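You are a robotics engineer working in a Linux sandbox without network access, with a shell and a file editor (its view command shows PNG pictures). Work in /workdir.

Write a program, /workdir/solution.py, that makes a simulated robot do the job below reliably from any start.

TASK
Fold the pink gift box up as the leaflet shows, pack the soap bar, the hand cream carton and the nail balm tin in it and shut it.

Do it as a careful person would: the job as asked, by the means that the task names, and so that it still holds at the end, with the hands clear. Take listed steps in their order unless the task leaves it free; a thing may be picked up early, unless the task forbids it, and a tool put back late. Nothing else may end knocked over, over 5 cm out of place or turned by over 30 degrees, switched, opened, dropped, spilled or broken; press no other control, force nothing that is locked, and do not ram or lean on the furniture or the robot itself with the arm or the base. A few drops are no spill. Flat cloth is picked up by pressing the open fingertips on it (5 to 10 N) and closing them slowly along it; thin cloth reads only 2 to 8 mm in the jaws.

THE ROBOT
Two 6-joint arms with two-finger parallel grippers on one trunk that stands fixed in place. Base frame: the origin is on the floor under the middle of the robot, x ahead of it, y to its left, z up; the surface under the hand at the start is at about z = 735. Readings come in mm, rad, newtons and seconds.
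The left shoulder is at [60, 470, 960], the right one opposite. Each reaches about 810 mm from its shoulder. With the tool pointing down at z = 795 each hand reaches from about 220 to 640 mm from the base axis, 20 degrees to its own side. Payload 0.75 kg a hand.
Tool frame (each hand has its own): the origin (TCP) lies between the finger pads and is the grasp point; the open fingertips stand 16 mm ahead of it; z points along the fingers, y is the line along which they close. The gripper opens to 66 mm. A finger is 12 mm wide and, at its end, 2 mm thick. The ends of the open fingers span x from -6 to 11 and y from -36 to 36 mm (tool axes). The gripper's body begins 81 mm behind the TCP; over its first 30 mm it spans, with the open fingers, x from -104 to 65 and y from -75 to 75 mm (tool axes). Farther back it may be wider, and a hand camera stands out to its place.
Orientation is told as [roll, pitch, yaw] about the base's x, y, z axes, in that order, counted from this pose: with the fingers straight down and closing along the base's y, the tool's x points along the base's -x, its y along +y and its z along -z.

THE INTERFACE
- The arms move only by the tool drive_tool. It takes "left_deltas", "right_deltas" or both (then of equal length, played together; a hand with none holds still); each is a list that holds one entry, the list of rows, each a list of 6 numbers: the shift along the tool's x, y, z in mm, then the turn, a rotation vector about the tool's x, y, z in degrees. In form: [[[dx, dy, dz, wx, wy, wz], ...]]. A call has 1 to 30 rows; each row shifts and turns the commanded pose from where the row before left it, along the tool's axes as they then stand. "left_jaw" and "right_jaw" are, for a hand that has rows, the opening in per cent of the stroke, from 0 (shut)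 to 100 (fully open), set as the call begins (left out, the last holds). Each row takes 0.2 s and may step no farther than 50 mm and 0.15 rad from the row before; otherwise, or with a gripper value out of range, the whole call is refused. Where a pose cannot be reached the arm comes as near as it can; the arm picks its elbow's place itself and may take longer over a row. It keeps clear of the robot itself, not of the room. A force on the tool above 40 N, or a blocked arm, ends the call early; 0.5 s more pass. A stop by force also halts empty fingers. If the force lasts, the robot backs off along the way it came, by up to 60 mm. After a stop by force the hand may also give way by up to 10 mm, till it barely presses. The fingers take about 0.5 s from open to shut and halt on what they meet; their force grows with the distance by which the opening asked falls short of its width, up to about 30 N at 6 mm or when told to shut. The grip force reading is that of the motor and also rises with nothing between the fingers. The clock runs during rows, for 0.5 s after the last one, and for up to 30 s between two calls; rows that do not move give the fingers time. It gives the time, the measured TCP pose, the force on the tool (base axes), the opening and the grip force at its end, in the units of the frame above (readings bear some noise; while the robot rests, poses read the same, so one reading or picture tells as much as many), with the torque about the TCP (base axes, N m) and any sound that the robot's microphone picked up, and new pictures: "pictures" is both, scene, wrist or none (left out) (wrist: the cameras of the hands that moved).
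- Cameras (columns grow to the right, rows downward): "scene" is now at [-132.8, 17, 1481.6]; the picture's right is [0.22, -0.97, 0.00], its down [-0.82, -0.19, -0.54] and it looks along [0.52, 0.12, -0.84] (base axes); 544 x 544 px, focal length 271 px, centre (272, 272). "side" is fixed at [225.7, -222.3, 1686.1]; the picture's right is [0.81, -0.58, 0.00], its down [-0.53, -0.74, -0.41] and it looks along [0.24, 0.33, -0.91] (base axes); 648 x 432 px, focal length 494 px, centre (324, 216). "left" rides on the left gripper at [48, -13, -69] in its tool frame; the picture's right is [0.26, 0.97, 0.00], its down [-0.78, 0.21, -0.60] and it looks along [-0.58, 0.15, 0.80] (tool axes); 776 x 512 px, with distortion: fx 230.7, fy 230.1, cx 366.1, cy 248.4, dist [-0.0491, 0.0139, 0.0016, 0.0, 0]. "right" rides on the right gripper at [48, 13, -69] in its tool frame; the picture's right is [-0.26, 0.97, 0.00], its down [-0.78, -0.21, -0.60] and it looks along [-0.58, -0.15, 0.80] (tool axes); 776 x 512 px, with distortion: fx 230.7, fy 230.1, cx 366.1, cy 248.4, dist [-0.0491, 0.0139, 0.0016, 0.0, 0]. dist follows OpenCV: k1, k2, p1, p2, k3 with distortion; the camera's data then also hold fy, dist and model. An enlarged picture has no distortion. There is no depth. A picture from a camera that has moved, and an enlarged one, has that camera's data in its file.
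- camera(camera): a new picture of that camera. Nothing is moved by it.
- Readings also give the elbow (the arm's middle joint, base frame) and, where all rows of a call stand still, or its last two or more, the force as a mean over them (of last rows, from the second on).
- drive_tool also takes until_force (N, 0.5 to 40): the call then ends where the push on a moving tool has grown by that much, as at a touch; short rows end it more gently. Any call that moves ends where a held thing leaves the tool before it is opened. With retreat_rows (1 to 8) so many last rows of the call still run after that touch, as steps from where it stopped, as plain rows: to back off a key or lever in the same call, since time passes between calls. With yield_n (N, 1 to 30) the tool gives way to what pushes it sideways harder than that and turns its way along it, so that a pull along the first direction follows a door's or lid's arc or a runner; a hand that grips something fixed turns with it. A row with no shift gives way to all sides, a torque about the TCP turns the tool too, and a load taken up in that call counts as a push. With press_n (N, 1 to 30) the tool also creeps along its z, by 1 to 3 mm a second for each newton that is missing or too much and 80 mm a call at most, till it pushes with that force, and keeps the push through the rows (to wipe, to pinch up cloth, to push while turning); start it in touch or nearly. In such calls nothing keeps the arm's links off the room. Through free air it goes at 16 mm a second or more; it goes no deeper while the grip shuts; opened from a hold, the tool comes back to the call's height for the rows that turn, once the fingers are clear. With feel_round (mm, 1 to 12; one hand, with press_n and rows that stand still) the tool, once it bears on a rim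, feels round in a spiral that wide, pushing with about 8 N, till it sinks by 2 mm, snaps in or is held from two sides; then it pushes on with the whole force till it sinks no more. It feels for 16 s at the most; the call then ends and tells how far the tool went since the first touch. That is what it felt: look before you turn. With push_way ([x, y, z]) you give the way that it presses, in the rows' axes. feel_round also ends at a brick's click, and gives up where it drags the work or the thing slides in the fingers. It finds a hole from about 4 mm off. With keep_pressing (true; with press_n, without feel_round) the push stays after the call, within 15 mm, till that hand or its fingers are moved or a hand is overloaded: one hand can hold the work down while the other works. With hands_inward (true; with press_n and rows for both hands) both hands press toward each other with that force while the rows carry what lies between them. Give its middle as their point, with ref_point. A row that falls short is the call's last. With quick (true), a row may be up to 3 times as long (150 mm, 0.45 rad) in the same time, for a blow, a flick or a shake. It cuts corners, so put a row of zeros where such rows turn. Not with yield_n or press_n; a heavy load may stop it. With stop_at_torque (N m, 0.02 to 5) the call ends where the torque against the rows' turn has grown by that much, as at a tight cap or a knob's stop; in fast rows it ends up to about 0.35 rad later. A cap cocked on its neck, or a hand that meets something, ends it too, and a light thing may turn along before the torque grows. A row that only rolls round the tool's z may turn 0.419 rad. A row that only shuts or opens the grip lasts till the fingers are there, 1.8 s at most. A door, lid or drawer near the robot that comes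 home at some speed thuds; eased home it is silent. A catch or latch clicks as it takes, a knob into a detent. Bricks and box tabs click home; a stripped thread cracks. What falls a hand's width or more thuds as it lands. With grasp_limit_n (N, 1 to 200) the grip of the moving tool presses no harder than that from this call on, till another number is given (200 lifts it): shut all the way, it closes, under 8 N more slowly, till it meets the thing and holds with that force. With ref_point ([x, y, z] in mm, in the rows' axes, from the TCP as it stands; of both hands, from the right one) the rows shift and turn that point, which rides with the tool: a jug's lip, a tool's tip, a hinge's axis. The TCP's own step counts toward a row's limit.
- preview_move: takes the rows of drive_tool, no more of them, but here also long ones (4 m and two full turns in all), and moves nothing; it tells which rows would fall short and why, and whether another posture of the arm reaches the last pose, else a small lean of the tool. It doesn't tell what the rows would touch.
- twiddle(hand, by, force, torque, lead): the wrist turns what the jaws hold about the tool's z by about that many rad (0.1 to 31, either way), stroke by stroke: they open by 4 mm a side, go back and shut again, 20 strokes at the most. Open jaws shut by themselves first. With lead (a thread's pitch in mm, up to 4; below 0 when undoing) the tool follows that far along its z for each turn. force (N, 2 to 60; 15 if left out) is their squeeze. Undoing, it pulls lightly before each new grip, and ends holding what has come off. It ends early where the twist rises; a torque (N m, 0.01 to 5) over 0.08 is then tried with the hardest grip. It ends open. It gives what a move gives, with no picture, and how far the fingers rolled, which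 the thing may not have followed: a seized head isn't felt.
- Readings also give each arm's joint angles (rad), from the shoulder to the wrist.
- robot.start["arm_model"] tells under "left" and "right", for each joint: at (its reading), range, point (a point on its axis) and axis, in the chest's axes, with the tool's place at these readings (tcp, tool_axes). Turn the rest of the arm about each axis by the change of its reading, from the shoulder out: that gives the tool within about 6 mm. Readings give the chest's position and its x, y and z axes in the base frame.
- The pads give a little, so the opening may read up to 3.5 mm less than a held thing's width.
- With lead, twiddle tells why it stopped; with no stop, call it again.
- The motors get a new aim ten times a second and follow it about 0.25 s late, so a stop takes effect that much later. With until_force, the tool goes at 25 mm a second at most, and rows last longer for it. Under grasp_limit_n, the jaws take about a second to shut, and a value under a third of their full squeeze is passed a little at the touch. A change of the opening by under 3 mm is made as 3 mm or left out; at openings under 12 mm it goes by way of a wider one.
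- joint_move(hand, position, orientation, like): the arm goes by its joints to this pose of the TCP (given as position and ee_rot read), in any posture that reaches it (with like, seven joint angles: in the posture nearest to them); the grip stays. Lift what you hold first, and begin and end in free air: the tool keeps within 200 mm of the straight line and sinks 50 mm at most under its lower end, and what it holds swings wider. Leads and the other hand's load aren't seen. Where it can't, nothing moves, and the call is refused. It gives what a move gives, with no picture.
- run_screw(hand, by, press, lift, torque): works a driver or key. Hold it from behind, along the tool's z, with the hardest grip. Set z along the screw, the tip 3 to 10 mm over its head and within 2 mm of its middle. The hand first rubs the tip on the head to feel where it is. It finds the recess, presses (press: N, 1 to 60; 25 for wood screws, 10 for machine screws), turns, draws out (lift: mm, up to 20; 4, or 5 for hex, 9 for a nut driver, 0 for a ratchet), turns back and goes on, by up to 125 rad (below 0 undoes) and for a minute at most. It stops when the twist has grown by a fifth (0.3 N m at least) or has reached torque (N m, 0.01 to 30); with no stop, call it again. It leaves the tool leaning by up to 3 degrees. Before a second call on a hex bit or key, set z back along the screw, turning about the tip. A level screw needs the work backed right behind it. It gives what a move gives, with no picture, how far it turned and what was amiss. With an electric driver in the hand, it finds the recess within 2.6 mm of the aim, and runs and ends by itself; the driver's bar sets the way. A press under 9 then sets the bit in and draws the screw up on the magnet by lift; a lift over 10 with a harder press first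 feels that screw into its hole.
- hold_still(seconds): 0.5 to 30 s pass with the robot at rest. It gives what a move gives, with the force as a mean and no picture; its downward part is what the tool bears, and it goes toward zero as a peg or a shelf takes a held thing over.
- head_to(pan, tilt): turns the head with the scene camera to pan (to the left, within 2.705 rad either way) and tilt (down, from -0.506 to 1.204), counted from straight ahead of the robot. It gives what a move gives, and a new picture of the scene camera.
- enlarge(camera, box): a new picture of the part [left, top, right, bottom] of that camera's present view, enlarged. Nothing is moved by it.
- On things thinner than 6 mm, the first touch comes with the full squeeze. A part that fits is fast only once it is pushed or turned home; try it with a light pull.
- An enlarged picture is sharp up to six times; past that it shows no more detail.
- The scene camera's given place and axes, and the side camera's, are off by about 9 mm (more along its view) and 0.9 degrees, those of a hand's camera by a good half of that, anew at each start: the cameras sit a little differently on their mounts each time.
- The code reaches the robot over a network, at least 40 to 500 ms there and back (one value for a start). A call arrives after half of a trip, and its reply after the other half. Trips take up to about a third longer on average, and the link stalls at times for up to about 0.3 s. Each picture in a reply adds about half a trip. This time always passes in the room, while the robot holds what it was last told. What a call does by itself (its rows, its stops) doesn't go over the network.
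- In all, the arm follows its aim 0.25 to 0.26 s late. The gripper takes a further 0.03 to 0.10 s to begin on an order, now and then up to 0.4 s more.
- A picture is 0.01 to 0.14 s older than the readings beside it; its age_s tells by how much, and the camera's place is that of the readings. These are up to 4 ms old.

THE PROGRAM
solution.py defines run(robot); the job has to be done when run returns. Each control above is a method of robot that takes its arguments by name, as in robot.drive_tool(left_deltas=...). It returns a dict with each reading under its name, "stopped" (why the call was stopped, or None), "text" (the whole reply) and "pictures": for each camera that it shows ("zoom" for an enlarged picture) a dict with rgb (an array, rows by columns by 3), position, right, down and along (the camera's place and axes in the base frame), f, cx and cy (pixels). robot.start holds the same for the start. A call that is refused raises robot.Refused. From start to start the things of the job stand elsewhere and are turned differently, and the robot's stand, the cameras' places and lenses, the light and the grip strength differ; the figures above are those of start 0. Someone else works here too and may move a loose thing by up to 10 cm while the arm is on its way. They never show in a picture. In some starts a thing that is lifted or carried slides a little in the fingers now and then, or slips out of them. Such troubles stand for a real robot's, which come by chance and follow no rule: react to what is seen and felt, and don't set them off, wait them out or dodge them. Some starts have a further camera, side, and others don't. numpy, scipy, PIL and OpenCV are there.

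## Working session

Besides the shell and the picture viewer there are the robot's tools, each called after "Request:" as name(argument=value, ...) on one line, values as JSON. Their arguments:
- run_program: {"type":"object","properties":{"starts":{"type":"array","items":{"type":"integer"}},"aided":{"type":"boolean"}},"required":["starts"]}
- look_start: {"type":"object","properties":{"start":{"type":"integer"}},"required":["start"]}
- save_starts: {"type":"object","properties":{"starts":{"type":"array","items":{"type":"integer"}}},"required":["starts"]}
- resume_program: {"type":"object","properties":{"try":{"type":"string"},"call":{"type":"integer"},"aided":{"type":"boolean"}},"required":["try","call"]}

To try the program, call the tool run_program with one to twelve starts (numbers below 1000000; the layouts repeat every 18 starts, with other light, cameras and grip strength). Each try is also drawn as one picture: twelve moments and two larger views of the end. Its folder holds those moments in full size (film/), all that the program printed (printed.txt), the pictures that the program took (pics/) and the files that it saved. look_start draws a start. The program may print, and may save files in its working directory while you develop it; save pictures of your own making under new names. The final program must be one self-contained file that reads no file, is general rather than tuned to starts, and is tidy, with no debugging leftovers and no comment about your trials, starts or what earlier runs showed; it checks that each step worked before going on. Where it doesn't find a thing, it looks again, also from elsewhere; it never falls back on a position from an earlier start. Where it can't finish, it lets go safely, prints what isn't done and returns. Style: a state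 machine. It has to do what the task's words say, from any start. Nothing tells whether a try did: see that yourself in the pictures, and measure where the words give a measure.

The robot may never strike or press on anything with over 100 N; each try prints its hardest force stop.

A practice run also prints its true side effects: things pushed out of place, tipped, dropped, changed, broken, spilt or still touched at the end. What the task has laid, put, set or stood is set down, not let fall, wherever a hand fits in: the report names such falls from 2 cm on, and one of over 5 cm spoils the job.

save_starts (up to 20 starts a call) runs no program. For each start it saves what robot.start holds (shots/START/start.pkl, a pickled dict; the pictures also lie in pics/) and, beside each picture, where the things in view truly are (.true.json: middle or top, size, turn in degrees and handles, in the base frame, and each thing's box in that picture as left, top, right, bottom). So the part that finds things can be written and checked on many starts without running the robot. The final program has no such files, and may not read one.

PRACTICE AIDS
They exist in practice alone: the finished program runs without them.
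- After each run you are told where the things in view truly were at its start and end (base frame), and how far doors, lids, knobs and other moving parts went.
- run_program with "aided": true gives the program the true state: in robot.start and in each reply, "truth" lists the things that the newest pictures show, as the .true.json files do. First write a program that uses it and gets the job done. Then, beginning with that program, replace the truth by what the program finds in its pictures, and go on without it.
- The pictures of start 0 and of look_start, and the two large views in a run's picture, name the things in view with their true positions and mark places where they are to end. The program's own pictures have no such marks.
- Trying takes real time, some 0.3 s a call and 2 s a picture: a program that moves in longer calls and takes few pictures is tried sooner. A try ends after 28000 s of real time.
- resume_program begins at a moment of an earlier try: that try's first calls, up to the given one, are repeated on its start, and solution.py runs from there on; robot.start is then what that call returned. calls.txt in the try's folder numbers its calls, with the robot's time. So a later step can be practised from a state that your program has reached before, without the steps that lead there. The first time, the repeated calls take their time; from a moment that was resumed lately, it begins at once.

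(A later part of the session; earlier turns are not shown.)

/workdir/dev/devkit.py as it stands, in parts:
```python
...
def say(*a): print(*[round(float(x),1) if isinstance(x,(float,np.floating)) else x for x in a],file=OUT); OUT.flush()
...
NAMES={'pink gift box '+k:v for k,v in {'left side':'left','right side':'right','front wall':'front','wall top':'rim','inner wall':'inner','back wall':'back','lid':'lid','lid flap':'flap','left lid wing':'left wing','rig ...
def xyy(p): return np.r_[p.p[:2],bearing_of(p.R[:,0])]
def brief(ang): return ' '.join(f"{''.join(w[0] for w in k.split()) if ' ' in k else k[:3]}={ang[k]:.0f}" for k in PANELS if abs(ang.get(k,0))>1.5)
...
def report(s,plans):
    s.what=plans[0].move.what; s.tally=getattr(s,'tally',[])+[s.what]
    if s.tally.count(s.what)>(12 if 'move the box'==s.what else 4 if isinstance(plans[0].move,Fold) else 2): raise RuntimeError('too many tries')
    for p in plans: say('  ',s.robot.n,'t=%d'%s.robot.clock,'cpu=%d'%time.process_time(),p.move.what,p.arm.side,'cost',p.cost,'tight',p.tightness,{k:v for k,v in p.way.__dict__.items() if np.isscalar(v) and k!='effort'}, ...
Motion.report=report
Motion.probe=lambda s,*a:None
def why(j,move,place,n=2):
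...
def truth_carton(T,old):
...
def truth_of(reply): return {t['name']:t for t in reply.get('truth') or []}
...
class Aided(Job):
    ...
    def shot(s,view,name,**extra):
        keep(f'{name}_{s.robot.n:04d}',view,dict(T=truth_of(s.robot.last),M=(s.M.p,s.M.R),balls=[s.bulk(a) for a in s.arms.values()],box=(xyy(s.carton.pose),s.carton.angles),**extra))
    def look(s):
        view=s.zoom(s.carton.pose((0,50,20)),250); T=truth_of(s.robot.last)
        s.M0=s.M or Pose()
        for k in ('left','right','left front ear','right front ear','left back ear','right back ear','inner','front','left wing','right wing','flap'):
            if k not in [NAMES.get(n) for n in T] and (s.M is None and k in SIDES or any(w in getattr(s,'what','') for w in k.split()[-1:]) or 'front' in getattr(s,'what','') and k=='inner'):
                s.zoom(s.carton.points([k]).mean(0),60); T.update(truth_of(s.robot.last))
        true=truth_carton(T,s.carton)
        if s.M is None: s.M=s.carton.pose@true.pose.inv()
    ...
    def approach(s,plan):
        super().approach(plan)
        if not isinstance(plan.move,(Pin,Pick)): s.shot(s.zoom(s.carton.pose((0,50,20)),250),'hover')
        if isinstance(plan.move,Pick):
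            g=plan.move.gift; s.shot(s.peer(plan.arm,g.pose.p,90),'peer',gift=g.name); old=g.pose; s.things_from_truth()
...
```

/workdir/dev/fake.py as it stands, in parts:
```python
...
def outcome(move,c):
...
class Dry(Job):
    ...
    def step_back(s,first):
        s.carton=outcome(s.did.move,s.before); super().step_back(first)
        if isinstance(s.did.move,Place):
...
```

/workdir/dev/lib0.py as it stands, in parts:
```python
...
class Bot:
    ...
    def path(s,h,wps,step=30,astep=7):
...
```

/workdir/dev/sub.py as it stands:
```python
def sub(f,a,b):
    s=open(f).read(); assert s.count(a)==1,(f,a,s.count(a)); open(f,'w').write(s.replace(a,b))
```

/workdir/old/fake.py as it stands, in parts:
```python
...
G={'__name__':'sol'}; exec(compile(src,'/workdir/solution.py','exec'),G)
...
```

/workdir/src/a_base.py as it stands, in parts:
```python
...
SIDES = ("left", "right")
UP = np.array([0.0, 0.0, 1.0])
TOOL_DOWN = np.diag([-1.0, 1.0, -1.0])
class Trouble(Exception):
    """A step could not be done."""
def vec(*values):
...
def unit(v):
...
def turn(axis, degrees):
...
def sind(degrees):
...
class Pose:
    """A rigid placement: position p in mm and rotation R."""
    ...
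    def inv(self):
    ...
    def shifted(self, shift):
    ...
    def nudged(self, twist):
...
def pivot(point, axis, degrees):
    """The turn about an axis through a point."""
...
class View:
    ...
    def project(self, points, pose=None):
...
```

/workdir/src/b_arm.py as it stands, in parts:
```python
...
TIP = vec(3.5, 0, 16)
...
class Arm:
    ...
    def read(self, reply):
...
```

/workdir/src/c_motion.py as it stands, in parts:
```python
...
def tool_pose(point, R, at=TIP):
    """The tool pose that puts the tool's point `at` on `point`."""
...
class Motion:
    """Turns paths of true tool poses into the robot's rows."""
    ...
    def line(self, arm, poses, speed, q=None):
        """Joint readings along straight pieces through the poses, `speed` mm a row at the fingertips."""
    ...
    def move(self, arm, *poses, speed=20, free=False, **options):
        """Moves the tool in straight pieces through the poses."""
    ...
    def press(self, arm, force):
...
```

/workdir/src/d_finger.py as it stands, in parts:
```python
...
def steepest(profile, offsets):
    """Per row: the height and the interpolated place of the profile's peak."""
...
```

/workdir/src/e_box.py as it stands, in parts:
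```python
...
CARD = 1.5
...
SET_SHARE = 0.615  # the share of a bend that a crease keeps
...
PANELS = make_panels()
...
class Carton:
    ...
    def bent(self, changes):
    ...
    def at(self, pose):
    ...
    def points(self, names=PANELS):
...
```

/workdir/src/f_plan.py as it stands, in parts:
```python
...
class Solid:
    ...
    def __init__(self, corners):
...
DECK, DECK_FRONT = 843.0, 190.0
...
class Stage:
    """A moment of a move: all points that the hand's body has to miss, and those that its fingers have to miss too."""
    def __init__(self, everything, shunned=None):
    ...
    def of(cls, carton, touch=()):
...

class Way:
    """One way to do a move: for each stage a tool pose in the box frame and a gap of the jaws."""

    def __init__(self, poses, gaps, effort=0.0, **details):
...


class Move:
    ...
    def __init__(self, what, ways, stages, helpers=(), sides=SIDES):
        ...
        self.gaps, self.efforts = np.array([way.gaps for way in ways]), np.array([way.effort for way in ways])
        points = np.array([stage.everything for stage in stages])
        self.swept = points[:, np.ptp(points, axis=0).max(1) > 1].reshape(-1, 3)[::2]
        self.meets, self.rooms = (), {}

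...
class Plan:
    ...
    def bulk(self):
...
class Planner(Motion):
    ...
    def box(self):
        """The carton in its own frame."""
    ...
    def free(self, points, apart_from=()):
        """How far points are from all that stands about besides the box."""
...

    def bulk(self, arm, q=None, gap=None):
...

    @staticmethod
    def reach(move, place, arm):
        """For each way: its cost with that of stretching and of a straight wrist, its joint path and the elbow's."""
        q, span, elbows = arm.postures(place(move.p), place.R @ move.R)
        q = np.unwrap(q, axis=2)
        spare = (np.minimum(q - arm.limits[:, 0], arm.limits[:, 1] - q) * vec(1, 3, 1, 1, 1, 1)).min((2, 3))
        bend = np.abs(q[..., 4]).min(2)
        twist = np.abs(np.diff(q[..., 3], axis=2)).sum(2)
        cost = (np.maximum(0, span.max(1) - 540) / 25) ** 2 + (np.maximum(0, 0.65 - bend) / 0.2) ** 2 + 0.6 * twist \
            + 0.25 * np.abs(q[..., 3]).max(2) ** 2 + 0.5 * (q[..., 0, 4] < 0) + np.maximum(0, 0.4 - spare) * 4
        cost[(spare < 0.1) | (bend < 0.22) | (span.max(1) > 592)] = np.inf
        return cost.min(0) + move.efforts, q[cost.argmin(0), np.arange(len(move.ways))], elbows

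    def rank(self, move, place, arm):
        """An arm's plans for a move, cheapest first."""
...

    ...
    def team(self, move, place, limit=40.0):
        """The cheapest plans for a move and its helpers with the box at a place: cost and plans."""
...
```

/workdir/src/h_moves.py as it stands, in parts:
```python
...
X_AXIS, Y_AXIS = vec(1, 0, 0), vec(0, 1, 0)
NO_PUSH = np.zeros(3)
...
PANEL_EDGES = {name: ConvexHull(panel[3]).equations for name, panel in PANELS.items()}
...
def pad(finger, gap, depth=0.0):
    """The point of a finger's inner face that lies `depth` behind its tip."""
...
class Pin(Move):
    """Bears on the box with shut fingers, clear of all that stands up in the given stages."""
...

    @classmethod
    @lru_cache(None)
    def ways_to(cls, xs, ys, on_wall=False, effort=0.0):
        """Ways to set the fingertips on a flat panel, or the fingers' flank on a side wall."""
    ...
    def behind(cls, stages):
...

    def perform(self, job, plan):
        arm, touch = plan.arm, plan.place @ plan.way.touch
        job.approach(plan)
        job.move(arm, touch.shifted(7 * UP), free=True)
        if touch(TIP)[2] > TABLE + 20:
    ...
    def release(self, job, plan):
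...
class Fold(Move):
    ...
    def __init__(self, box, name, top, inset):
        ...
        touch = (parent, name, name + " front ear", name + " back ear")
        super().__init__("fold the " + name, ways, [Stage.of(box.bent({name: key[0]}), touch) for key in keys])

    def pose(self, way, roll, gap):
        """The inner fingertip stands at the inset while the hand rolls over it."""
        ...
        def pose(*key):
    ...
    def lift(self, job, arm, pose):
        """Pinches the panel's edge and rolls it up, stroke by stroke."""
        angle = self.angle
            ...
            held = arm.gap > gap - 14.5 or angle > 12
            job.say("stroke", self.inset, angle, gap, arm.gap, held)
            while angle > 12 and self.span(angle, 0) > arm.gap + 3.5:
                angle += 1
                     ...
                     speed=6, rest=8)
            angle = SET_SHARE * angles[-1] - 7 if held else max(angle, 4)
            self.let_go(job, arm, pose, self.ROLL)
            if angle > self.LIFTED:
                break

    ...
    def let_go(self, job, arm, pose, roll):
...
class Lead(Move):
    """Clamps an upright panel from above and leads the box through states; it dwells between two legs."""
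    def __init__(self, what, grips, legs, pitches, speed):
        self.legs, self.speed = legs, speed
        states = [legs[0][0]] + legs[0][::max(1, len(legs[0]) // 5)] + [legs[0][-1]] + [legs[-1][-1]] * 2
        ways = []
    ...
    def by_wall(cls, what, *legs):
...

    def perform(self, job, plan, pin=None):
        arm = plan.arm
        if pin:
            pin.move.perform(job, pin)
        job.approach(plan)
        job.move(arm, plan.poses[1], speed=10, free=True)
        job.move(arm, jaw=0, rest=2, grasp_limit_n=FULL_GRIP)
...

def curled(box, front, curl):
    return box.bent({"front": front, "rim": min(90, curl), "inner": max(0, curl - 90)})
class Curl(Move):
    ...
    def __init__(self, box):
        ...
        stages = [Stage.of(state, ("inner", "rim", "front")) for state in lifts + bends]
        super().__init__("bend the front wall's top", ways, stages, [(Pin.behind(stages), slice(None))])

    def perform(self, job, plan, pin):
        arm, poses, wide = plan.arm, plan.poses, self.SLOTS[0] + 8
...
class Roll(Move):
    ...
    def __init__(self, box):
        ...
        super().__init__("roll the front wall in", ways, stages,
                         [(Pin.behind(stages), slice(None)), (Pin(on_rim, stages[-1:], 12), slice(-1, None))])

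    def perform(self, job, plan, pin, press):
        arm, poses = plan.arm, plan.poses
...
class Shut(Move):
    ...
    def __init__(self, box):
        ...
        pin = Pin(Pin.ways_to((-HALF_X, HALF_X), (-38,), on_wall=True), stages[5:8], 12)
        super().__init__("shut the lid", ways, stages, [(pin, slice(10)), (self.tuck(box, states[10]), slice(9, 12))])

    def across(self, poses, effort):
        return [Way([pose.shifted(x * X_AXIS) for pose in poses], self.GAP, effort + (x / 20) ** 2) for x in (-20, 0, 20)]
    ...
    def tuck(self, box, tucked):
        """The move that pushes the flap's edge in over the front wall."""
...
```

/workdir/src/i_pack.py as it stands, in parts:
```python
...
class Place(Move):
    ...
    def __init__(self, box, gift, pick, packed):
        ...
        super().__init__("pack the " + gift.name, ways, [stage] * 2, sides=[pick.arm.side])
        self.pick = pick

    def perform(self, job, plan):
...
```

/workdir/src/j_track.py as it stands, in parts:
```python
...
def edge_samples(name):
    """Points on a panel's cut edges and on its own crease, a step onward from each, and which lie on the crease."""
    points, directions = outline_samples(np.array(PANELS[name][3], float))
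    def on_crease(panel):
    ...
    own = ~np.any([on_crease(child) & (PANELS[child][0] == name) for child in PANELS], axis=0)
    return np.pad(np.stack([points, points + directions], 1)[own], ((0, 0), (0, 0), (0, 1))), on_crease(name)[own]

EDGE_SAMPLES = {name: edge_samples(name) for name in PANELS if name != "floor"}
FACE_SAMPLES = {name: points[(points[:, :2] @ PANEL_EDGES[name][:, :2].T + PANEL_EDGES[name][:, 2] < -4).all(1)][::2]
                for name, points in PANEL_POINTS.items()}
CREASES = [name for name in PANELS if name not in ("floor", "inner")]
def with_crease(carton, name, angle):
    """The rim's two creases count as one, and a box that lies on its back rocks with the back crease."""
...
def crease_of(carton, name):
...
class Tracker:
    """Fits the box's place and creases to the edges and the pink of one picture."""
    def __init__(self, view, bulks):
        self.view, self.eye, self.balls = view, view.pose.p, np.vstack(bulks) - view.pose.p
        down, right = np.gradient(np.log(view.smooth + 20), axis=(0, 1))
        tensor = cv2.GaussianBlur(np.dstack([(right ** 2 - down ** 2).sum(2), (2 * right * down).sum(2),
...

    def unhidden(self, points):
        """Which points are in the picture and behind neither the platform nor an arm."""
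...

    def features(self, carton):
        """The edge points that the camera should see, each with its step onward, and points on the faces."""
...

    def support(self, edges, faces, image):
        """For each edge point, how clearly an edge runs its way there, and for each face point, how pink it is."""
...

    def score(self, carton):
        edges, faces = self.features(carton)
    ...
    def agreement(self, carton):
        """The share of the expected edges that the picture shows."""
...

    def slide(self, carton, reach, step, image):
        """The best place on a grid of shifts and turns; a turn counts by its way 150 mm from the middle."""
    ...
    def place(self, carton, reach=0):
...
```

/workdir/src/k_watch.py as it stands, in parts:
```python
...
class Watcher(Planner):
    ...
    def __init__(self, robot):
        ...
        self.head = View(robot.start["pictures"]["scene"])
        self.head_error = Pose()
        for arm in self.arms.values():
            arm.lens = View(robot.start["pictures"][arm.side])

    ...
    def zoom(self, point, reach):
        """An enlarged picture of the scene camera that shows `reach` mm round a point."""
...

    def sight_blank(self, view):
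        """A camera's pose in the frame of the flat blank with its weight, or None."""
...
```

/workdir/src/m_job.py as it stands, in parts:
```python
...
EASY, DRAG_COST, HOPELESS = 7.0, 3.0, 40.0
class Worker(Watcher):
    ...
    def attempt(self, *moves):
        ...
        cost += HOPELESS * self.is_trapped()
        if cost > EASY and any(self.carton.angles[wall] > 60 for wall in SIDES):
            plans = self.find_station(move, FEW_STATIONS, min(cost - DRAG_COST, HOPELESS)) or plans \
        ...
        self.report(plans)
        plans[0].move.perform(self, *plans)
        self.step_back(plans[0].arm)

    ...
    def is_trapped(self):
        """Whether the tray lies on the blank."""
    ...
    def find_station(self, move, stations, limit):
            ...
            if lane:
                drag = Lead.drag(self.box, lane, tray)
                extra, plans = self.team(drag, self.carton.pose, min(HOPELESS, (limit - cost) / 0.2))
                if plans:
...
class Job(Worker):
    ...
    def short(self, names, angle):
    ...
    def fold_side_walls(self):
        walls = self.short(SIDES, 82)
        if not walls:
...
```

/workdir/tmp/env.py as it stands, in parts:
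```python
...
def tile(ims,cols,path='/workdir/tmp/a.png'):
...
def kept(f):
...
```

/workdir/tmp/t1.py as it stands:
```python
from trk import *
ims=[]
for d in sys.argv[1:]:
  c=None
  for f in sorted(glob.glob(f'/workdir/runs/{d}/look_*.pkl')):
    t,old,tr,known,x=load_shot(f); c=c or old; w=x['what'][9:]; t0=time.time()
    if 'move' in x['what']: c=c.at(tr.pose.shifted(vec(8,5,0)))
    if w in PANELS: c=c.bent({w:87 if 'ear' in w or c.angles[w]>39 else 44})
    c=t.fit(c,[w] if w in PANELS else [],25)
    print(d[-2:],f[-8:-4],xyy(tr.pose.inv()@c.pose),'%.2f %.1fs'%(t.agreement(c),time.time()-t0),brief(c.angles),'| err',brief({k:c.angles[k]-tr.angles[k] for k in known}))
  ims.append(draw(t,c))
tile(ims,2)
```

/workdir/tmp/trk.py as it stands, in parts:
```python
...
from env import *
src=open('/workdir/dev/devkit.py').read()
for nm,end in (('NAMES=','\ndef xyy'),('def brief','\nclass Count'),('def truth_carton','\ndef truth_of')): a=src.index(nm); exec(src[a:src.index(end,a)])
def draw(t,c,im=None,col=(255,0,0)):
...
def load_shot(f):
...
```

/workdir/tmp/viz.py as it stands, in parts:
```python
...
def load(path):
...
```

```bash
cd /workdir; python3 - <<'E'
import sys; sys.path.insert(0,'dev')
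from sub import sub
sub('src/h_moves.py','''        super().__init__("fold the " + name, ways, [Stage.of(box.bent({name: key[0]}), touch) for key in keys])
''','''        super().__init__("fold the " + name, ways, [Stage.of(box.bent({name: key[0]}), touch) for key in keys])
        self.swept = swept([box.bent({name: angle}).points() for angle in range(50, top, 10)])
''')
sub('src/f_plan.py','''        points = np.array([stage.everything for stage in stages])
        self.swept = points[:, np.ptp(points, axis=0).max(1) > 1].reshape(-1, 3)[::2]
''','''        self.swept = swept([stage.everything for stage in stages])
''')
sub('src/f_plan.py','''class Way:
''','''def swept(moments):
    """Of the box's points at several moments, those that move."""
    return np.array(moments)[:, np.ptp(moments, axis=0).max(1) > 1].reshape(-1, 3)


class Way:
''')
E
cat > tmp/t3.py <<'E'
import sys
for L in range(18):
    sys.argv=['',str(L)]; G={'__name__':'x'}; exec(open('/workdir/dev/fake.py').read(),G); j=G['make'](); o=[]
    for w in ('left','right'):
        m=G['Fold'](j.box.bent({w:45}),w,150,27.5); o+=[w,round(j.free(j.carton.pose(m.swept)),1),round(j.team(m,j.carton.pose,99)[0],1),round(j.team(G['Fold'](j.box,w,150,27.5),j.carton.pose,99)[0],1)]
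    print(L,*o,j.is_trapped())
E
python3 tmp/t3.py
```

```text
0 left -1.5 15.1 15.4 right 34.8 4.6 2.8 False
1 left 16.3 0.1 0.2 right 60.0 6.4 4.0 False
2 left 1.3 8.2 7.4 right 17.9 4.7 0.8 False
3 left 2.6 10.1 5.1 right 60.0 1.3 0.9 False
4 left -1.0 13.4 13.5 right 18.1 14.9 inf True
5 left 10.8 2.8 0.1 right 60.0 4.0 1.3 False
6 left 2.2 5.4 5.9 right 59.2 5.4 1.9 False
7 left 0.7 12.0 15.4 right 60.0 2.7 2.4 False
8 left -1.0 13.9 14.4 right 23.2 4.2 4.8 True
9 left 10.6 1.0 0.0 right 60.0 3.7 2.3 False
10 left 12.1 1.2 2.4 right 41.8 1.0 0.5 False
11 left 4.4 6.4 inf right 60.0 1.8 1.8 False
12 left -5.2 inf inf right 20.7 4.0 3.6 False
13 left -4.0 24.1 24.4 right -1.1 15.4 15.2 True
14 left 3.0 7.3 4.2 right -4.0 27.2 23.9 False
15 left 13.3 0.8 0.9 right 60.0 2.6 2.3 False
16 left -1.5 15.4 15.5 right 41.4 2.2 2.0 False
17 left 2.4 6.0 6.3 right 60.0 3.0 2.5 False
```

```bash
cd /workdir; python3 - <<'E'
import sys; sys.path.insert(0,'dev')
from sub import sub
f='src/j_track.py'
s=open(f).read()
a=s.index('    def features('); b=s.index('    def support(')
s=s[:a]+'''    def edges(self, carton):
        """Points along all edges, on the card's face that is toward the camera, each with its step onward."""
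        edges = []
        for name, (samples, _) in EDGE_SAMPLES.items():
            frame = carton.frame(name)
            facing = np.clip(4 * unit(self.eye - frame(samples[0, 0])) @ frame.R[:, 2], -1, 1)
            edges.append(frame(samples + facing * CARD / 2 * UP))
        return np.vstack(edges)

    def visible(self, carton, edges):
        seen = np.concatenate([~on_crease | (carton.angles[name] > 25) for name, (_, on_crease) in EDGE_SAMPLES.items()])
        for name, sides in PANEL_EDGES.items():
            back = carton.frame(name).inv()
            points, eye = back(edges[:, 0]), back(self.eye)
            hits = points[:, :2] + (eye - points)[:, :2] * (points[:, 2:] / (points[:, 2:] - eye[2]))
            seen &= (points[:, 2] * np.sign(eye[2]) > -0.5) | (hits @ sides[:, :2].T + sides[:, 2] > 1.5).any(1)
        return seen & self.unhidden(edges[:, 0])

    def features(self, carton):
        """The points on edges and on faces that the camera should see."""
        edges = self.edges(carton)
        faces = np.vstack([carton.frame(name)(points) for name, points in FACE_SAMPLES.items()])
        return edges[self.visible(carton, edges)], faces[self.unhidden(faces)]

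'''+s[b:]
a=s.index('    def slide(')
s=s[:a]+'''    def slide(self, carton, reach):
        """The best place on a grid of shifts and turns; a turn counts by its way 150 mm from the middle."""
        edges, faces = self.features(carton)
        steps = np.arange(-reach, reach + 1, 4)
        shifts, best = np.array(list(product(steps, steps, [0]))), (-np.inf, Pose())
        for way in steps if min(len(edges), len(faces)) > 20 else ():
            spin = pivot(edges[:, 0].mean(0), UP, np.degrees(way / 150))
            lines, pinks = self.support(spin(edges[::3]) + shifts[:, None, None], spin(faces[::5]) + shifts[:, None], self.soft)
            scores = lines.mean(1) + 0.3 * pinks.mean(1)
            best = max(best, (scores.max(), spin.shifted(shifts[scores.argmax()])), key=lambda fit: fit[0])
        return carton.at(best[1] @ carton.pose)

    def bend(self, carton, name, reach):
        """The best angle of one crease; it takes some evidence to move it far."""
        start = crease_of(carton, name)
        turns = [turned for turned in range(-reach, reach + 1, 2) if -30 * ("ear" in name) <= start + turned <= 180] + [0]
        best = max(turns, key=lambda turned: self.score(with_crease(carton, name, start + turned))
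                   - np.log1p((turned / 8) ** 2))
        return with_crease(carton, name, start + best)

    def refine(self, carton, creases):
        """Moves the box and the given creases together until its edges lie on the nearest ones of the picture."""
        def changed(x):
            moved = carton.at(carton.pose.nudged(vec(x[0], x[1], 0, 0, 0, x[2] / 150)))
            for name, turned in zip(creases, x[3:]):
                moved = with_crease(moved, name, crease_of(carton, name) + turned)
            return moved
        x = np.zeros(3 + len(creases))
        for radius in (6, 3, 2):
            edges = self.edges(changed(x))
            seen, uv = self.visible(changed(x), edges), self.view.project(edges)
            normals, offsets = unit(uv[:, 1] - uv[:, 0] + 1e-9)[:, ::-1] * (1, -1), np.arange(-radius - 0.5, radius + 0.6, 0.5)
            lines = self.along(uv[:, None] + (offsets[:, None] * normals[:, None])[:, :, None], self.sharp)
            strength, shift = steepest(lines, offsets)
            seen, targets = seen & (strength > 0.3), uv[:, 0] + shift[:, None] * normals

            def misfit(x):
                across = ((self.view.project(self.edges(changed(x))[:, 0]) - targets) * normals).sum(1)
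                return np.r_[across[seen], x[:3] / 30, np.tile(x[3:] / 10, 8)]
            x = least_squares(misfit, x, loss="cauchy", f_scale=radius / 3, max_nfev=6).x
        return changed(x)

    def fit(self, guess, loose=(), reach=20):
        """The box near a guess. The `loose` creases may stand at any angle; those that were never bent are flat."""
        bent = [name for name in CREASES if name in loose or max(guess.angles[name], guess.angles[PANELS[name][0]]) > 8]
        creases = [name for name in bent if name != "lid" or not guess.angles["floor"]]
        carton = self.refine(self.slide(guess, reach), [])
        for name in loose:
            carton = self.bend(carton, name, 70)
        carton = self.refine(carton, creases)
        for name in creases if loose else ():
            carton = self.bend(carton, name, 14)
        return self.refine(carton, creases)
'''
a=s.index('    def support('); b=s.index('    def score(')
s=s[:a]+'''    @staticmethod
    def sample(image, uv):
        return cv2.remap(image, np.float32(uv - 0.5).reshape(-1, uv.shape[-2], 2), None, cv2.INTER_LINEAR)

    def along(self, uv, image):
        """For pairs of pixels, how clearly an edge runs from the first toward the second."""
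        x, y = np.moveaxis(unit(uv[..., 1, :] - uv[..., 0, :] + 1e-9), -1, 0)
        grain = self.sample(image, uv[..., 0, :])
        return grain[..., 0] * (y * y - x * x) - grain[..., 1] * 2 * x * y

    def support(self, edges, faces, image):
        return self.along(self.view.project(edges), image), self.sample(image, self.view.project(faces))[..., 2]

'''+s[b:]
open(f,'w').write(s)
E
cd tmp; sed -i 's/c=t.fit(c,\[w\] if w in PANELS else \[\],25)/c=t.fit(c,[w] if w in PANELS else ["left"],24)/' t1.py;  python3 t1.py 046_start{0,3,4,7} | awk 'NR%2==0' | cut -c1-150
```

```text
t0 0076 [0.8 0.4 0. ] 0.79 0.6s lef=71 | err lef=-2 lfe=11
t0 0136 [2.4 0.7 0.7] 0.88 0.8s lef=72 lbe=7 rig=47 rfe=2 rbe=2 | err lef=-13 lfe=5 lbe=7 rfe=2
t0 0218 [3.  0.6 0.8] 0.90 0.8s lef=81 rig=52 rfe=2 rbe=2 | err lef=-3 lfe=5 rfe=2
t3 0045 [0.1 0.2 0. ] 0.97 0.4s  | err 
t3 0104 [ 0.1  0.4 -0.1] 0.90 0.8s lef=43 rig=30 rfe=3 | err lef=-2 rfe=3
t3 0148 [-0.2  0.2 -0.2] 0.86 0.8s lef=43 lbe=5 rig=88 rfe=-5 rbe=-4 | err lef=-2 lbe=5
t3 0199 [ 0.6  0.1 -0. ] 0.92 0.9s lef=87 lfe=5 lbe=83 rig=88 rfe=-4 rbe=-4 | err lbe=-3
t3 0244 [0.8 0.3 0. ] 0.86 0.9s lef=87 lfe=6 lbe=83 rig=89 rfe=88 rbe=88 | err lbe=-3
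t4 0046 [ 0.1 -0.  -0. ] 0.95 0.4s  | err 
t4 0092 [-0.2  0.3 -0.1] 0.88 0.6s lef=48 | err lef=-2 lfe=4
t4 0137 [-0.3  0.1 -0.1] 0.93 0.6s lef=85 lfe=-7 lbe=-10 | err lef=-2 lfe=4
t4 0199 [-0.3  0.4 -0.1] 0.88 0.9s lef=84 lfe=-6 lbe=-11 rig=45 rfe=4 | err lef=-2 lfe=5
t4 0247 [-0.5  0.5  0.1] 0.90 0.9s lef=84 lfe=-7 lbe=-10 rig=44 | err lef=-2 lfe=3
t7 0076 [0.3 0.6 0. ] 0.97 0.6s lef=-2 rig=14 | err lef=-2 rig=-2
t7 0130 [-0.   0.3 -0.1] 0.88 0.7s lef=-2 rig=81 rfe=-4 rbe=-2 | err lef=-2
```

```bash
cd /workdir/tmp; cat > t2.py <<'E'
from trk import *
ims=[]
t,old,tr,known,x=load_shot(f'/workdir/runs/046_start0/look_0136.pkl'); tr=t.refine(tr.bent({'right':47}),[])
g=t.sharp; m=np.uint8(255*np.hypot(g[...,0],g[...,1]))
for im in (t.view.rgb[...,::-1],draw(t,tr),np.dstack([m]*3)): ims.append(cv2.resize(im[240:430,130:280],None,fx=2.2,fy=2.2))
print([round(t.score(tr.bent({'left':a}))) for a in range(61,100,2)])
tile(ims,3)
E
python3 t2.py
```

```text
[73, 76, 79, 82, 84, 85, 88, 90, 88, 86, 85, 84, 81, 87, 84, 74, 75, 74, 74, 74]
```

View /workdir/tmp/a.png

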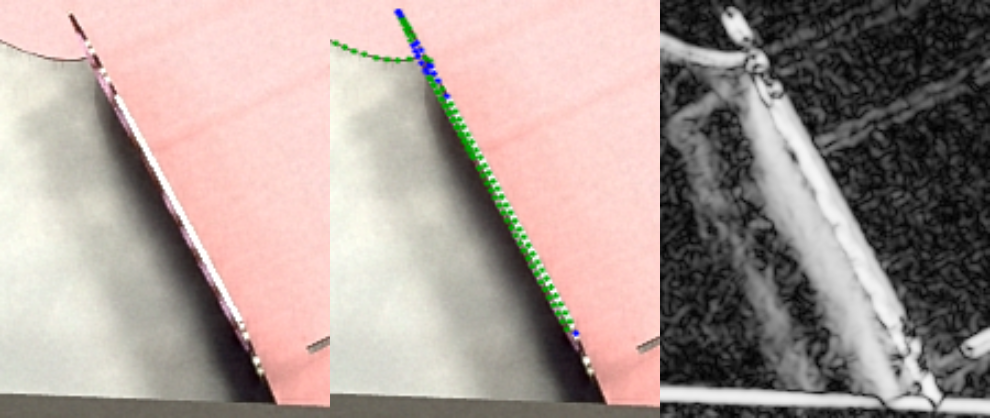

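```bash
cd /workdir; python3 - <<'E'
import sys; sys.path.insert(0,'dev')
from sub import sub
f='src/j_track.py'
s=open(f).read()
a=s.index('        down, right = np.gradient'); b=s.index('    def unhidden(')
s=s[:a]+'''        logs = np.log(view.smooth + 50)
        down, right = np.gradient(logs, axis=(0, 1))
        tensor = cv2.GaussianBlur(np.dstack([(down * down).sum(2), (right * down).sum(2), (right * right).sum(2)]), (0, 0), 0.8)
        energy = tensor[..., 0] + tensor[..., 2] + 1e-9
        step, ridge = (cv2.morphologyEx(image, cv2.MORPH_TOPHAT, np.ones((5, 5))) for image in (np.sqrt(energy), logs[..., 1]))
        low, high = np.percentile(view.pink, (25, 93))
        self.sharp = np.dstack([tensor * (step / (step + 0.015) / energy)[..., None], ridge ** 2 / (ridge ** 2 + 0.008),
                                np.clip((view.pink - low) / (high - low) / 0.25 - 1, 0, 1)])
        self.soft = cv2.GaussianBlur(self.sharp, (0, 0), 3) * np.float32([2, 2, 2, 2, 1])

'''+s[b:]
a=s.index('    @staticmethod\n    def sample('); b=s.index('    def score(')
s=s[:a]+'''    @staticmethod
    def sample(image, uv):
        return cv2.remap(image, np.float32(uv - 0.5).reshape(-1, uv.shape[-2], 2), None, cv2.INTER_LINEAR)

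    def along(self, edges, image, offsets=0):
        """How clearly the picture has these edges; a cut edge that faces up shows as a bright line."""
        uv = self.view.project(edges[..., :2, :])
        x, y = np.moveaxis(unit(uv[..., 1, :] - uv[..., 0, :] + 1e-9), -1, 0)
        yy, xy, xx, ridge = np.moveaxis(self.sample(image, uv[..., 0, :] + offsets), -1, 0)
        return yy * x * x - 2 * xy * x * y + xx * y * y + ridge * np.maximum(0, edges[..., 2, 2] - edges[..., 0, 2])

    def support(self, edges, faces, image):
        return self.along(edges, image), self.sample(self.pink, self.view.project(faces))

'''+s[b:]
open(f,'w').write(s)
sub(f,'''ridge ** 2 / (ridge ** 2 + 0.008),
                                np.clip((view.pink - low) / (high - low) / 0.25 - 1, 0, 1)])
        self.soft = cv2.GaussianBlur(self.sharp, (0, 0), 3) * np.float32([2, 2, 2, 2, 1])
''','''ridge ** 2 / (ridge ** 2 + 0.008)])
        self.soft = 2 * cv2.GaussianBlur(self.sharp, (0, 0), 3)
        self.pink = np.float32(np.clip((view.pink - low) / (high - low) / 0.25 - 1, 0, 1))
''')
sub(f,'''            lines = self.along(uv[:, None] + (offsets[:, None] * normals[:, None])[:, :, None], self.sharp)
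            strength, shift = steepest(lines, offsets)
''','''            strength, shift = steepest(self.along(edges[:, None], self.sharp, offsets[:, None] * normals[:, None]), offsets)
''')
sub(f,'''    return np.pad(np.stack([points, points + directions], 1)[own], ((0, 0), (0, 0), (0, 1))), on_crease(name)[own]''',
'''    samples = np.stack([points, points + directions, points + directions[:, ::-1] * (1, -1) * ~on_crease(name)[:, None]], 1)
    return np.pad(samples[own], ((0, 0), (0, 0), (0, 1))), on_crease(name)[own]''')
sub(f,"a step onward from each, and which","each with a step onward and one outward, and which")
sub(f,", each with its step onward.",".")
E
cd tmp;  python3 t1.py 046_start{0,3,4,7} | awk 'NR%2==0' | sed -E 's/s .*\|//' | cut -c1-150
```

```text
t0 0076 [0.8 0.5 0.1] 0.76 0.6 err lfe=11
t0 0136 [2.5 0.8 0.7] 0.89 1.2 err lfe=5 rfe=2
t0 0218 [3.  0.6 0.8] 0.89 1.0 err lfe=5 rfe=2
t3 0045 [0.1 0.2 0. ] 0.97 0.4 err 
t3 0104 [ 0.2  0.4 -0.1] 0.91 0.9 err rfe=3
t3 0148 [-0.1  0.2 -0.2] 0.89 1.0 err 
t3 0199 [ 0.6  0.1 -0. ] 0.91 0.9 err lbe=-4
t3 0244 [0.8 0.4 0. ] 0.85 0.9 err lbe=-4 rfe=2
t4 0046 [0.1 0.1 0. ] 0.92 0.3 err 
t4 0092 [0.2 0.5 0. ] 0.82 0.6 err lfe=4
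t4 0137 [-0.4  0.4 -0.1] 0.87 0.6 err lfe=-2
t4 0199 [-0.1  0.4 -0.1] 0.88 0.9 err lef=-2
t4 0247 [-0.3  0.5  0.1] 0.87 0.9 err lef=-2
t7 0076 [ 0.2  0.6 -0. ] 0.97 0.6 err lef=-2 rbe=-2
t7 0130 [ 0.   0.2 -0.1] 0.81 0.6 err lef=-2
```

```bash
cd /workdir; python3 - <<'E'
import sys; sys.path.insert(0,'dev')
from sub import sub
f='src/h_moves.py'
sub(f,'''            job.say("stroke", self.inset, angle, gap, arm.gap, held)
''','''            yielded = arm.gap < gap - 8 and angle > 24
            job.say("stroke", self.inset, angle, gap, arm.gap)
''')
sub(f,'''            angle = SET_SHARE * angles[-1] - 7 if held else max(angle, 4)
            self.let_go(job, arm, pose, self.ROLL)
            if angle > self.LIFTED:
''','''            angle = min(34, SET_SHARE * angles[-1] - 7) if held else max(angle, 4)
            self.let_go(job, arm, pose, self.ROLL)
            if yielded:
''')
sub(f,'"""Pinches the panel\'s edge and rolls it up, stroke by stroke."""','"""Pinches the panel\'s edge and rolls it up, stroke by stroke, until it is steep enough to yield to the jaws."""')
sub(f,'''        self.swept = swept([box.bent({name: angle})''','''        self.outcome = box.bent({name: 45 if self.angle < self.LIFTED else SET_SHARE * top - 6})
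        self.swept = swept([box.bent({name: angle})''')
sub(f,'''        self.legs, self.speed = legs, speed
''','''        self.legs, self.speed, self.outcome = legs, speed, legs[-1][-1]
''')
sub(f,'''        super().__init__("bend the front wall's top", ways, stages, [(Pin.behind(stages), slice(None))])
''','''        super().__init__("bend the front wall's top", ways, stages, [(Pin.behind(stages), slice(None))])
        self.outcome = curled(box, 42, 45)
''')
sub(f,'''(Pin(on_rim, stages[-1:], 12), slice(-1, None))])
''','''(Pin(on_rim, stages[-1:], 12), slice(-1, None))])
        self.outcome = states[-1]
''')
sub(f,'''(self.tuck(box, states[10]), slice(9, 12))])
''','''(self.tuck(box, states[10]), slice(9, 12))])
        self.outcome = box.bent({"back": 90, "lid": 90, "flap": 90})
''')
s=open(f).read()
a=s.index('    @classmethod\n    def drag('); b=s.index('    def perform(self, job, plan, pin=None)')
s=s[:a]+s[b:]
a=s.index('def curled(')
s=s[:a]+'''class Slide(Move):
    """Presses the open fingertips on the blank and slides it over the table."""

    GAP, PUSH = 60, 10

    def __init__(self, box, lane):
        self.lane, self.outcome, ways = lane, box.at(lane[-1]), []
        places = lane[:1] + lane[::5] + lane[-1:]
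        for x, y, yaw, pitch in product((-30, 30), (0, 80, 160), range(0, 360, 30), (-30, -15, 0, 15, 30)):
            touch = tool_pose((x, y, CARD + 4.85 * abs(sind(pitch))), turn(UP, yaw) @ turn(Y_AXIS, pitch) @ TOOL_DOWN)
            poses = [(place @ touch).shifted(height * UP) for place, height in zip(places, (60, 0, 0, 0, 60))]
            ways.append(Way(poses, self.GAP, (pitch / 30) ** 2, touch=touch))
        super().__init__("move the box", ways, [Stage.of(box.at(place), ("floor", "back", "lid")) for place in places])

    def perform(self, job, plan):
        arm, poses = plan.arm, plan.poses
        job.approach(plan)
        job.move(arm, poses[1].shifted(7 * UP), free=True)
        job.move(arm, poses[1], speed=2, rest=0)
        job.press(arm, self.PUSH)
        job.move(arm, *[plan.place @ place @ plan.way.touch for place in self.lane[1:]], speed=8)
        job.move(arm, poses[-2].shifted(6 * UP), speed=3, push=NO_PUSH, rest=0)
        job.move(arm, poses[-1])


def drag(box, lane, tray):
    """The move that takes the box along a free lane. A tray that lies on the blank is held back by its far side."""
    if any(box.angles[wall] > 60 for wall in SIDES):
        move = Lead.by_wall("move the box", [box] + [box.at(place.shifted(3 * UP)) for place in lane] + [box.at(lane[-1])])
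    else:
        move = Slide(box, lane)
    move.swept = move.swept[:0]
    if tray:
        touches = [(tray.shifted(2.5 * UP) @ way.touch, way.effort) for way in Pin.ways_to((-74, 0, 74), (-84, 0, 84))]
        aways = cdist([touch(TIP) for touch, _ in touches], box.points()[::3]).min(1)
        pin = Pin([Pin.way(touch, effort + (80 / away) ** 2) for (touch, effort), away in zip(touches, aways)], move.stages, 6)
        pin.meets = ("tray",)
        move.helpers = [(pin, slice(None))]
    return move


'''+s[a:]
s=s.replace('''    def perform(self, job, plan):
        arm, poses = plan.arm, plan.poses
        job.approach(plan)
        job.move(arm, poses[1].shifted(7''','''    def perform(self, job, plan, pin=None):
        arm, poses = plan.arm, plan.poses
        if pin:
            pin.move.perform(job, pin)
        job.approach(plan)
        job.move(arm, poses[1].shifted(7''').replace('''        job.move(arm, poses[-1])


def drag''','''        job.move(arm, poses[-1])
        if pin:
            pin.move.release(job, pin)


def drag''')
open(f,'w').write(s)
f='src/m_job.py'
sub(f,'''                drag = Lead.drag(self.box, lane, tray)
                extra, plans = self.team(drag, ''','''                extra, plans = self.team(drag(self.box, lane, tray), ''')
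sub(f,'cost > EASY and any(self.carton.angles[wall] > 60 for wall in SIDES):','cost > EASY:')
sub(f,'''        plans[0].move.perform(self, *plans)
''','''        outcome = plans[0].move.outcome
        self.guesses = [outcome.at(self.carton.pose @ outcome.pose), self.carton]
        plans[0].move.perform(self, *plans)
''')
sub(f,'walls = self.short(SIDES, 82)','walls = self.short(SIDES, 78)')
sub('src/i_pack.py','''        self.pick = pick
''','''        self.pick, self.outcome = pick, box
''')
f='src/k_watch.py'
sub(f,'''        self.head_error = Pose()
        for arm''','''        self.head_error = Pose()
        self.guesses = []
        for arm''')
sub(f,'''    def sight_blank(''','''    def tracker(self, carton, reach=250):
        points = carton.points()
        middle = np.maximum((points.min(0) + points.max(0)) / 2, (DECK_FRONT + 160, -np.inf, 0))
        return Tracker(self.zoom(middle, reach), [self.bulk(arm) for arm in self.arms.values()])

    def look(self):
        """Finds the box again: as the last move should have left it, as it was before, or somewhere round there."""
        guesses = self.guesses or [self.carton]
        loose = [name for name in CREASES if np.ptp([crease_of(guess, name) for guess in guesses]) > 1]
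        for reach in (380, 380, 480):
            tracker = self.tracker(guesses[0])
            best = max((tracker.fit(guess, loose) for guess in guesses), key=tracker.score)
            self.seen(tracker, best, guesses)
            if tracker.agreement(best) > 0.6:
                self.carton, self.guesses = best, []
                return
            tracker = self.tracker(guesses[0], reach)
            guesses = sorted((tracker.refine(tracker.slide(guess, reach / 3, reach / 48), []) for guess in guesses),
                             key=tracker.score, reverse=True)
        raise Trouble("the box can't be made out")

    def sight_blank(''')
f='src/j_track.py'
sub(f,'def slide(self, carton, reach):','def slide(self, carton, reach=24, step=4):')
sub(f,'np.arange(-reach, reach + 1, 4)','np.arange(-reach, reach + 1, step)')
sub(f,'def fit(self, guess, loose=(), reach=20):','def fit(self, guess, loose):')
sub(f,'self.slide(guess, reach)','self.slide(guess)')
sub(f,'for name in creases if loose else ():','for name in creases:')
f='dev/devkit.py'
s=open(f).read()
a=s.index('    def look(s):'); b=s.index('        if isinstance(plan.move,Pick):')
s=s[:a]+'''    def seen(s,t,best,guesses):
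        T=truth_of(s.robot.last)
        if s.M is None: s.M=s.carton.pose@truth_carton(T,s.carton).pose.inv()
        s.shot(t.view,'look',what=getattr(s,'what',''),guesses=[(xyy(g.pose),g.angles) for g in guesses],best=(xyy(best.pose),best.angles))
        true=truth_carton(T,best.at(s.M.inv()@best.pose)); true=true.at(s.M@true.pose)
        say('  -> moved',xyy(guesses[0].pose.inv()@best.pose),'%.2f'%t.agreement(best),brief({k:v for k,v in best.angles.items() if abs(v-guesses[-1].angles[k])>3}),*(['| err',xyy(true.pose.inv()@best.pose),brief({k:d for k in PANELS if abs(d:=best.angles[k]-true.angles[k])>3})] if T else []))
    def approach(s,plan):
        super().approach(plan)
        if not isinstance(plan.move,(Pin,Pick)): s.shot(s.tracker(s.carton).view,'hover')
'''+s[b:]
open(f,'w').write(s)
sub(f,'''Motion.probe=lambda s,*a:None''','''Motion.probe=Motion.seen=lambda s,*a:None''')
sub(f,"""'cost',p.cost,'tight',p.tightness,{k""","""p.cost+p.tightness,{k""")
sub(f,"""p.way.poses[1](TIP),p.way.poses[1].R[:,2])
Motion""","""p.way.poses[1](TIP).round().astype(int),p.way.poses[1].R[:2,2])
Motion""")
sub('dev/fake.py',"s.carton=outcome(s.did.move,s.before); super()","s.carton=s.guesses[0]; super()")
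E
cat > tmp/t4.py <<'E'
from trk import *
for f in sorted(glob.glob(f'/workdir/runs/{sys.argv[1]}/hover_*.pkl')):
    t,old,tr,known,x=load_shot(f)
    if abs(old.angles['right']-tr.angles['right'])>5 or len(known)<4: continue
    c=t.refine(t.slide(old),[])
    print(f[-16:-4],len(t.features(old)[0]),'%.2f'%t.agreement(old),round(t.score(c)-t.score(old)),xyy(old.pose.inv()@c.pose),xyy(old.pose.inv()@tr.pose))
E
cd tmp; python3 t4.py '046_start[37]'; cd ..; ./dry.sh 4 13; python3 drysum.py 4 13 | cut -c1-120
```

```text
3/hover_0048 201 0.96 1 [ 0.2 -0.  -0. ] [-0.2 -0.2 -0.1]
3/hover_0078 336 0.88 1 [-0.2  0.1 -0.1] [-0.5 -0.1 -0.2]
3/hover_0106 340 0.90 0 [ 0.2  0.4 -0.1] [-0.2 -0.1 -0.1]
3/hover_0123 322 0.88 0 [-0.   0.2 -0. ] [-0.1 -0.2 -0.1]
3/hover_0150 233 0.84 3 [ 0.4 -0.1 -0.1] [-0.2 -0.3 -0.2]
3/hover_0183 228 0.81 10 [-0.7  3.1 -0. ] [-1.2  3.3  0. ]
3/hover_0205 305 0.34 81 [ 2.5  1.  -0.2] [ 1.7  0.1 -0.3]
3/hover_0228 325 0.64 42 [ 2.   1.8 -0. ] [ 0.5 -0.2 -0.4]
3/hover_0250 328 0.48 60 [2.6 1.5 0. ] [ 1.7 -0.2 -0.3]
7/hover_0049 298 0.97 1 [ 0.3  0.2 -0. ] [-0.5  0.4 -0.2]
7/hover_0078 287 0.97 1 [0.1 0.6 0. ] [-0.4  0.3 -0.1]
7/hover_0102 260 0.97 2 [0.3 0.5 0.1] [-0.3 -0.  -0. ]
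7/hover_0132 264 0.85 -1 [ 0.3  0.3 -0. ] [-0.1 -0.   0. ]
4 fl14 [339,108,-60] fl1 fl1 fr7 fr5 flbe1 frfe2 frbe5 flfeinf [387,76,-60] flfe1 rfw3 bfwt7 [315,44,20] bfwt2 rfwi4 fbw
13 fr15 [267,140,-60] fr3 fr3 fl32 [339,172,-76] fl1 fl1 flbe4 frfe5 flfe6 frbeinf [315,140,-44] frbe1 rfwinf [363,140,-
```

```bash
cd /workdir/tmp; cat > t2.py <<'E'
from trk import *
t,old,tr,known,x=load_shot(f'/workdir/runs/046_start3/hover_0228.pkl')
print({NAMES.get(n,n):(v['centre'][2],v.get('now')) for n,v in x['T'].items()})
tile([draw(t,old.at(tr.pose))[60:460,40:520]],1)
E
python3 t2.py
```

```text
Traceback (most recent call last):
  File "/workdir/tmp/t2.py", line 3, in <module>
    print({NAMES.get(n,n):(v['centre'][2],v.get('now')) for n,v in x['T'].items()})
                           ~^^^^^^^^^^
KeyError: 'centre'
```

View /workdir/tmp/a.png

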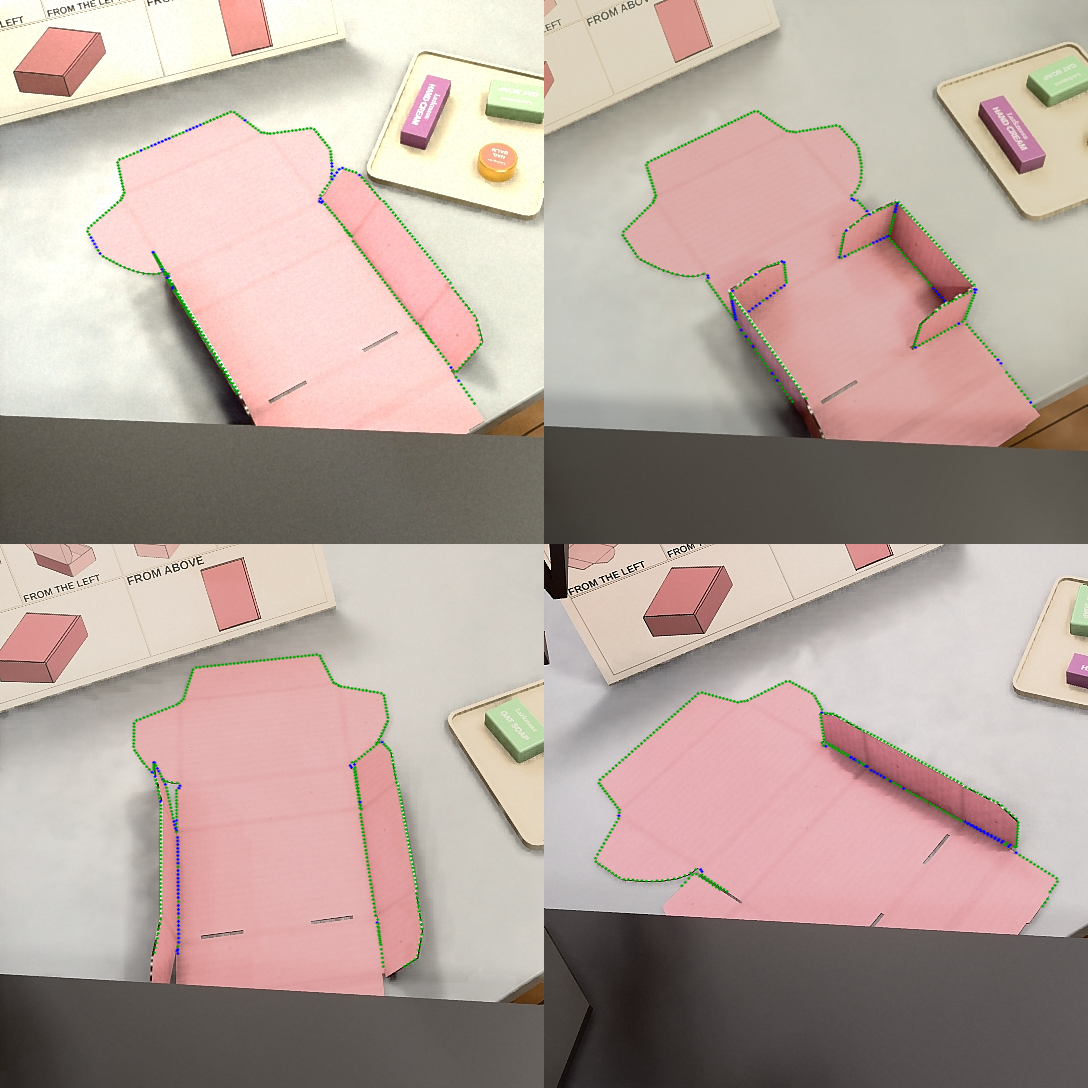

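```bash
cd /workdir/tmp; sed -i "s/for n,v in x\['T'\].items()}/for n,v in x['T'].items() if 'centre' in v}/" t2.py; python3 t2.py
```

```text
{'pink gift box': (736.0, None), 'soap bar': (749.0, None), 'hand cream carton': (749.0, None), 'nail balm tin': (748.0, None), 'left wing': (736.0, 0.1), 'right back ear': (762.0, -3.8), 'lid': (736.0, 0.7), 'left back ear': (763.0, 86.6), 'back': (736.0, -1.0), 'right': (762.0, 87.7), 'flap': (736.0, 0.1), 'right wing': (736.0, 0.1), 'left': (762.0, 87.9), 'right front ear': (763.0, 87.4), 'front': (736.0, 0.4)}
```

View /workdir/tmp/a.png

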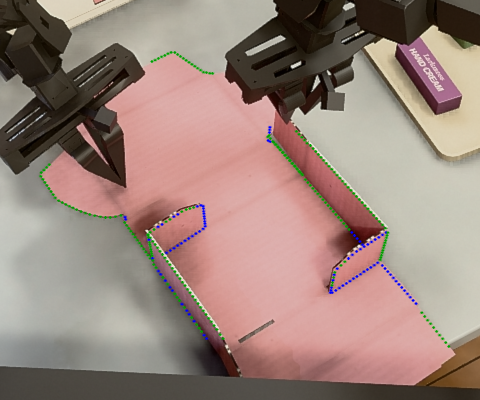

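```bash
cd /workdir/runs/046_start3; ls pics | wc -l; python3 - <<'E'
import json,glob
for f in sorted(glob.glob('pics/*zoom*.json'))[26::9]:
    d=json.load(open(f)); print(f,{k:v for k,v in d.items() if k in('position','along','f','cx','cy')})
E
cd ../../tmp; cat > t2.py <<'E'
from trk import *
fs=sorted(glob.glob('/workdir/runs/046_start3/[lh]o*_0[12]*.pkl'),key=lambda f:f[-8:]); ref=None
for f in fs[5:]:
    v,x=kept(f); g=np.stack(np.meshgrid(np.arange(500,620,.5),np.arange(-200,-100,.5),indexing='ij'),-1); uv=v.project(np.dstack([g,0*g[...,0]+750]))-.5
    im=cv2.remap(v.light,np.float32(uv),None,1); ref=im if ref is None else ref
    print(f[-14:-4],np.round(np.array(cv2.phaseCorrelate(ref.copy(),im.copy(),cv2.createHanningWindow(im.shape[::-1],cv2.CV_32F))[0])[::-1]/2,1),x['T']['pink gift box']['centre'],end='; ')
E
python3 t2.py
```

```text
134
pics/055_zoom.json {'position': [-125.0, 4.3, 1488.3], 'along': [0.6049, 0.0316, -0.7956], 'f': 439.9, 'cx': 302.0, 'cy': 308.2}
pics/152_zoom.json {'position': [-125.0, 4.3, 1488.3], 'along': [0.6049, 0.0316, -0.7956], 'f': 980.4, 'cx': 267.4, 'cy': 202.8}
pics/257_zoom.json {'position': [-125.0, 4.3, 1488.3], 'along': [0.6049, 0.0316, -0.7956], 'f': 980.4, 'cx': 262.8, 'cy': 207.5}
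pics/306_zoom.json {'position': [-125.0, 4.3, 1488.3], 'along': [0.6049, 0.0316, -0.7956], 'f': 980.4, 'cx': 258.2, 'cy': 207.5}
hover_0150 [0. 0.] [328.0, 10.0, 736.0]; /look_0177 [ 0. -0.] [334.0, 7.0, 736.0]; hover_0183 [-0.3  0.3] [335.0, 10.0, 736.0]; /look_0199 [-0.3  0.3] [337.0, 8.0, 736.0]; hover_0205 [-0.2  0.1] [338.0, 7.0, 736.0]; /look_0222 [-0.3  0. ] [338.0, 7.0, 736.0]; hover_0228 [-0.   0.2] [338.0, 6.0, 736.0]; /look_0244 [-0.   0.1] [338.0, 6.0, 736.0]; hover_0250 [-0.2  0.1] [339.0, 5.0, 736.0]; /look_0266 [-0.3  0.1] [339.0, 5.0, 736.0]; 
```

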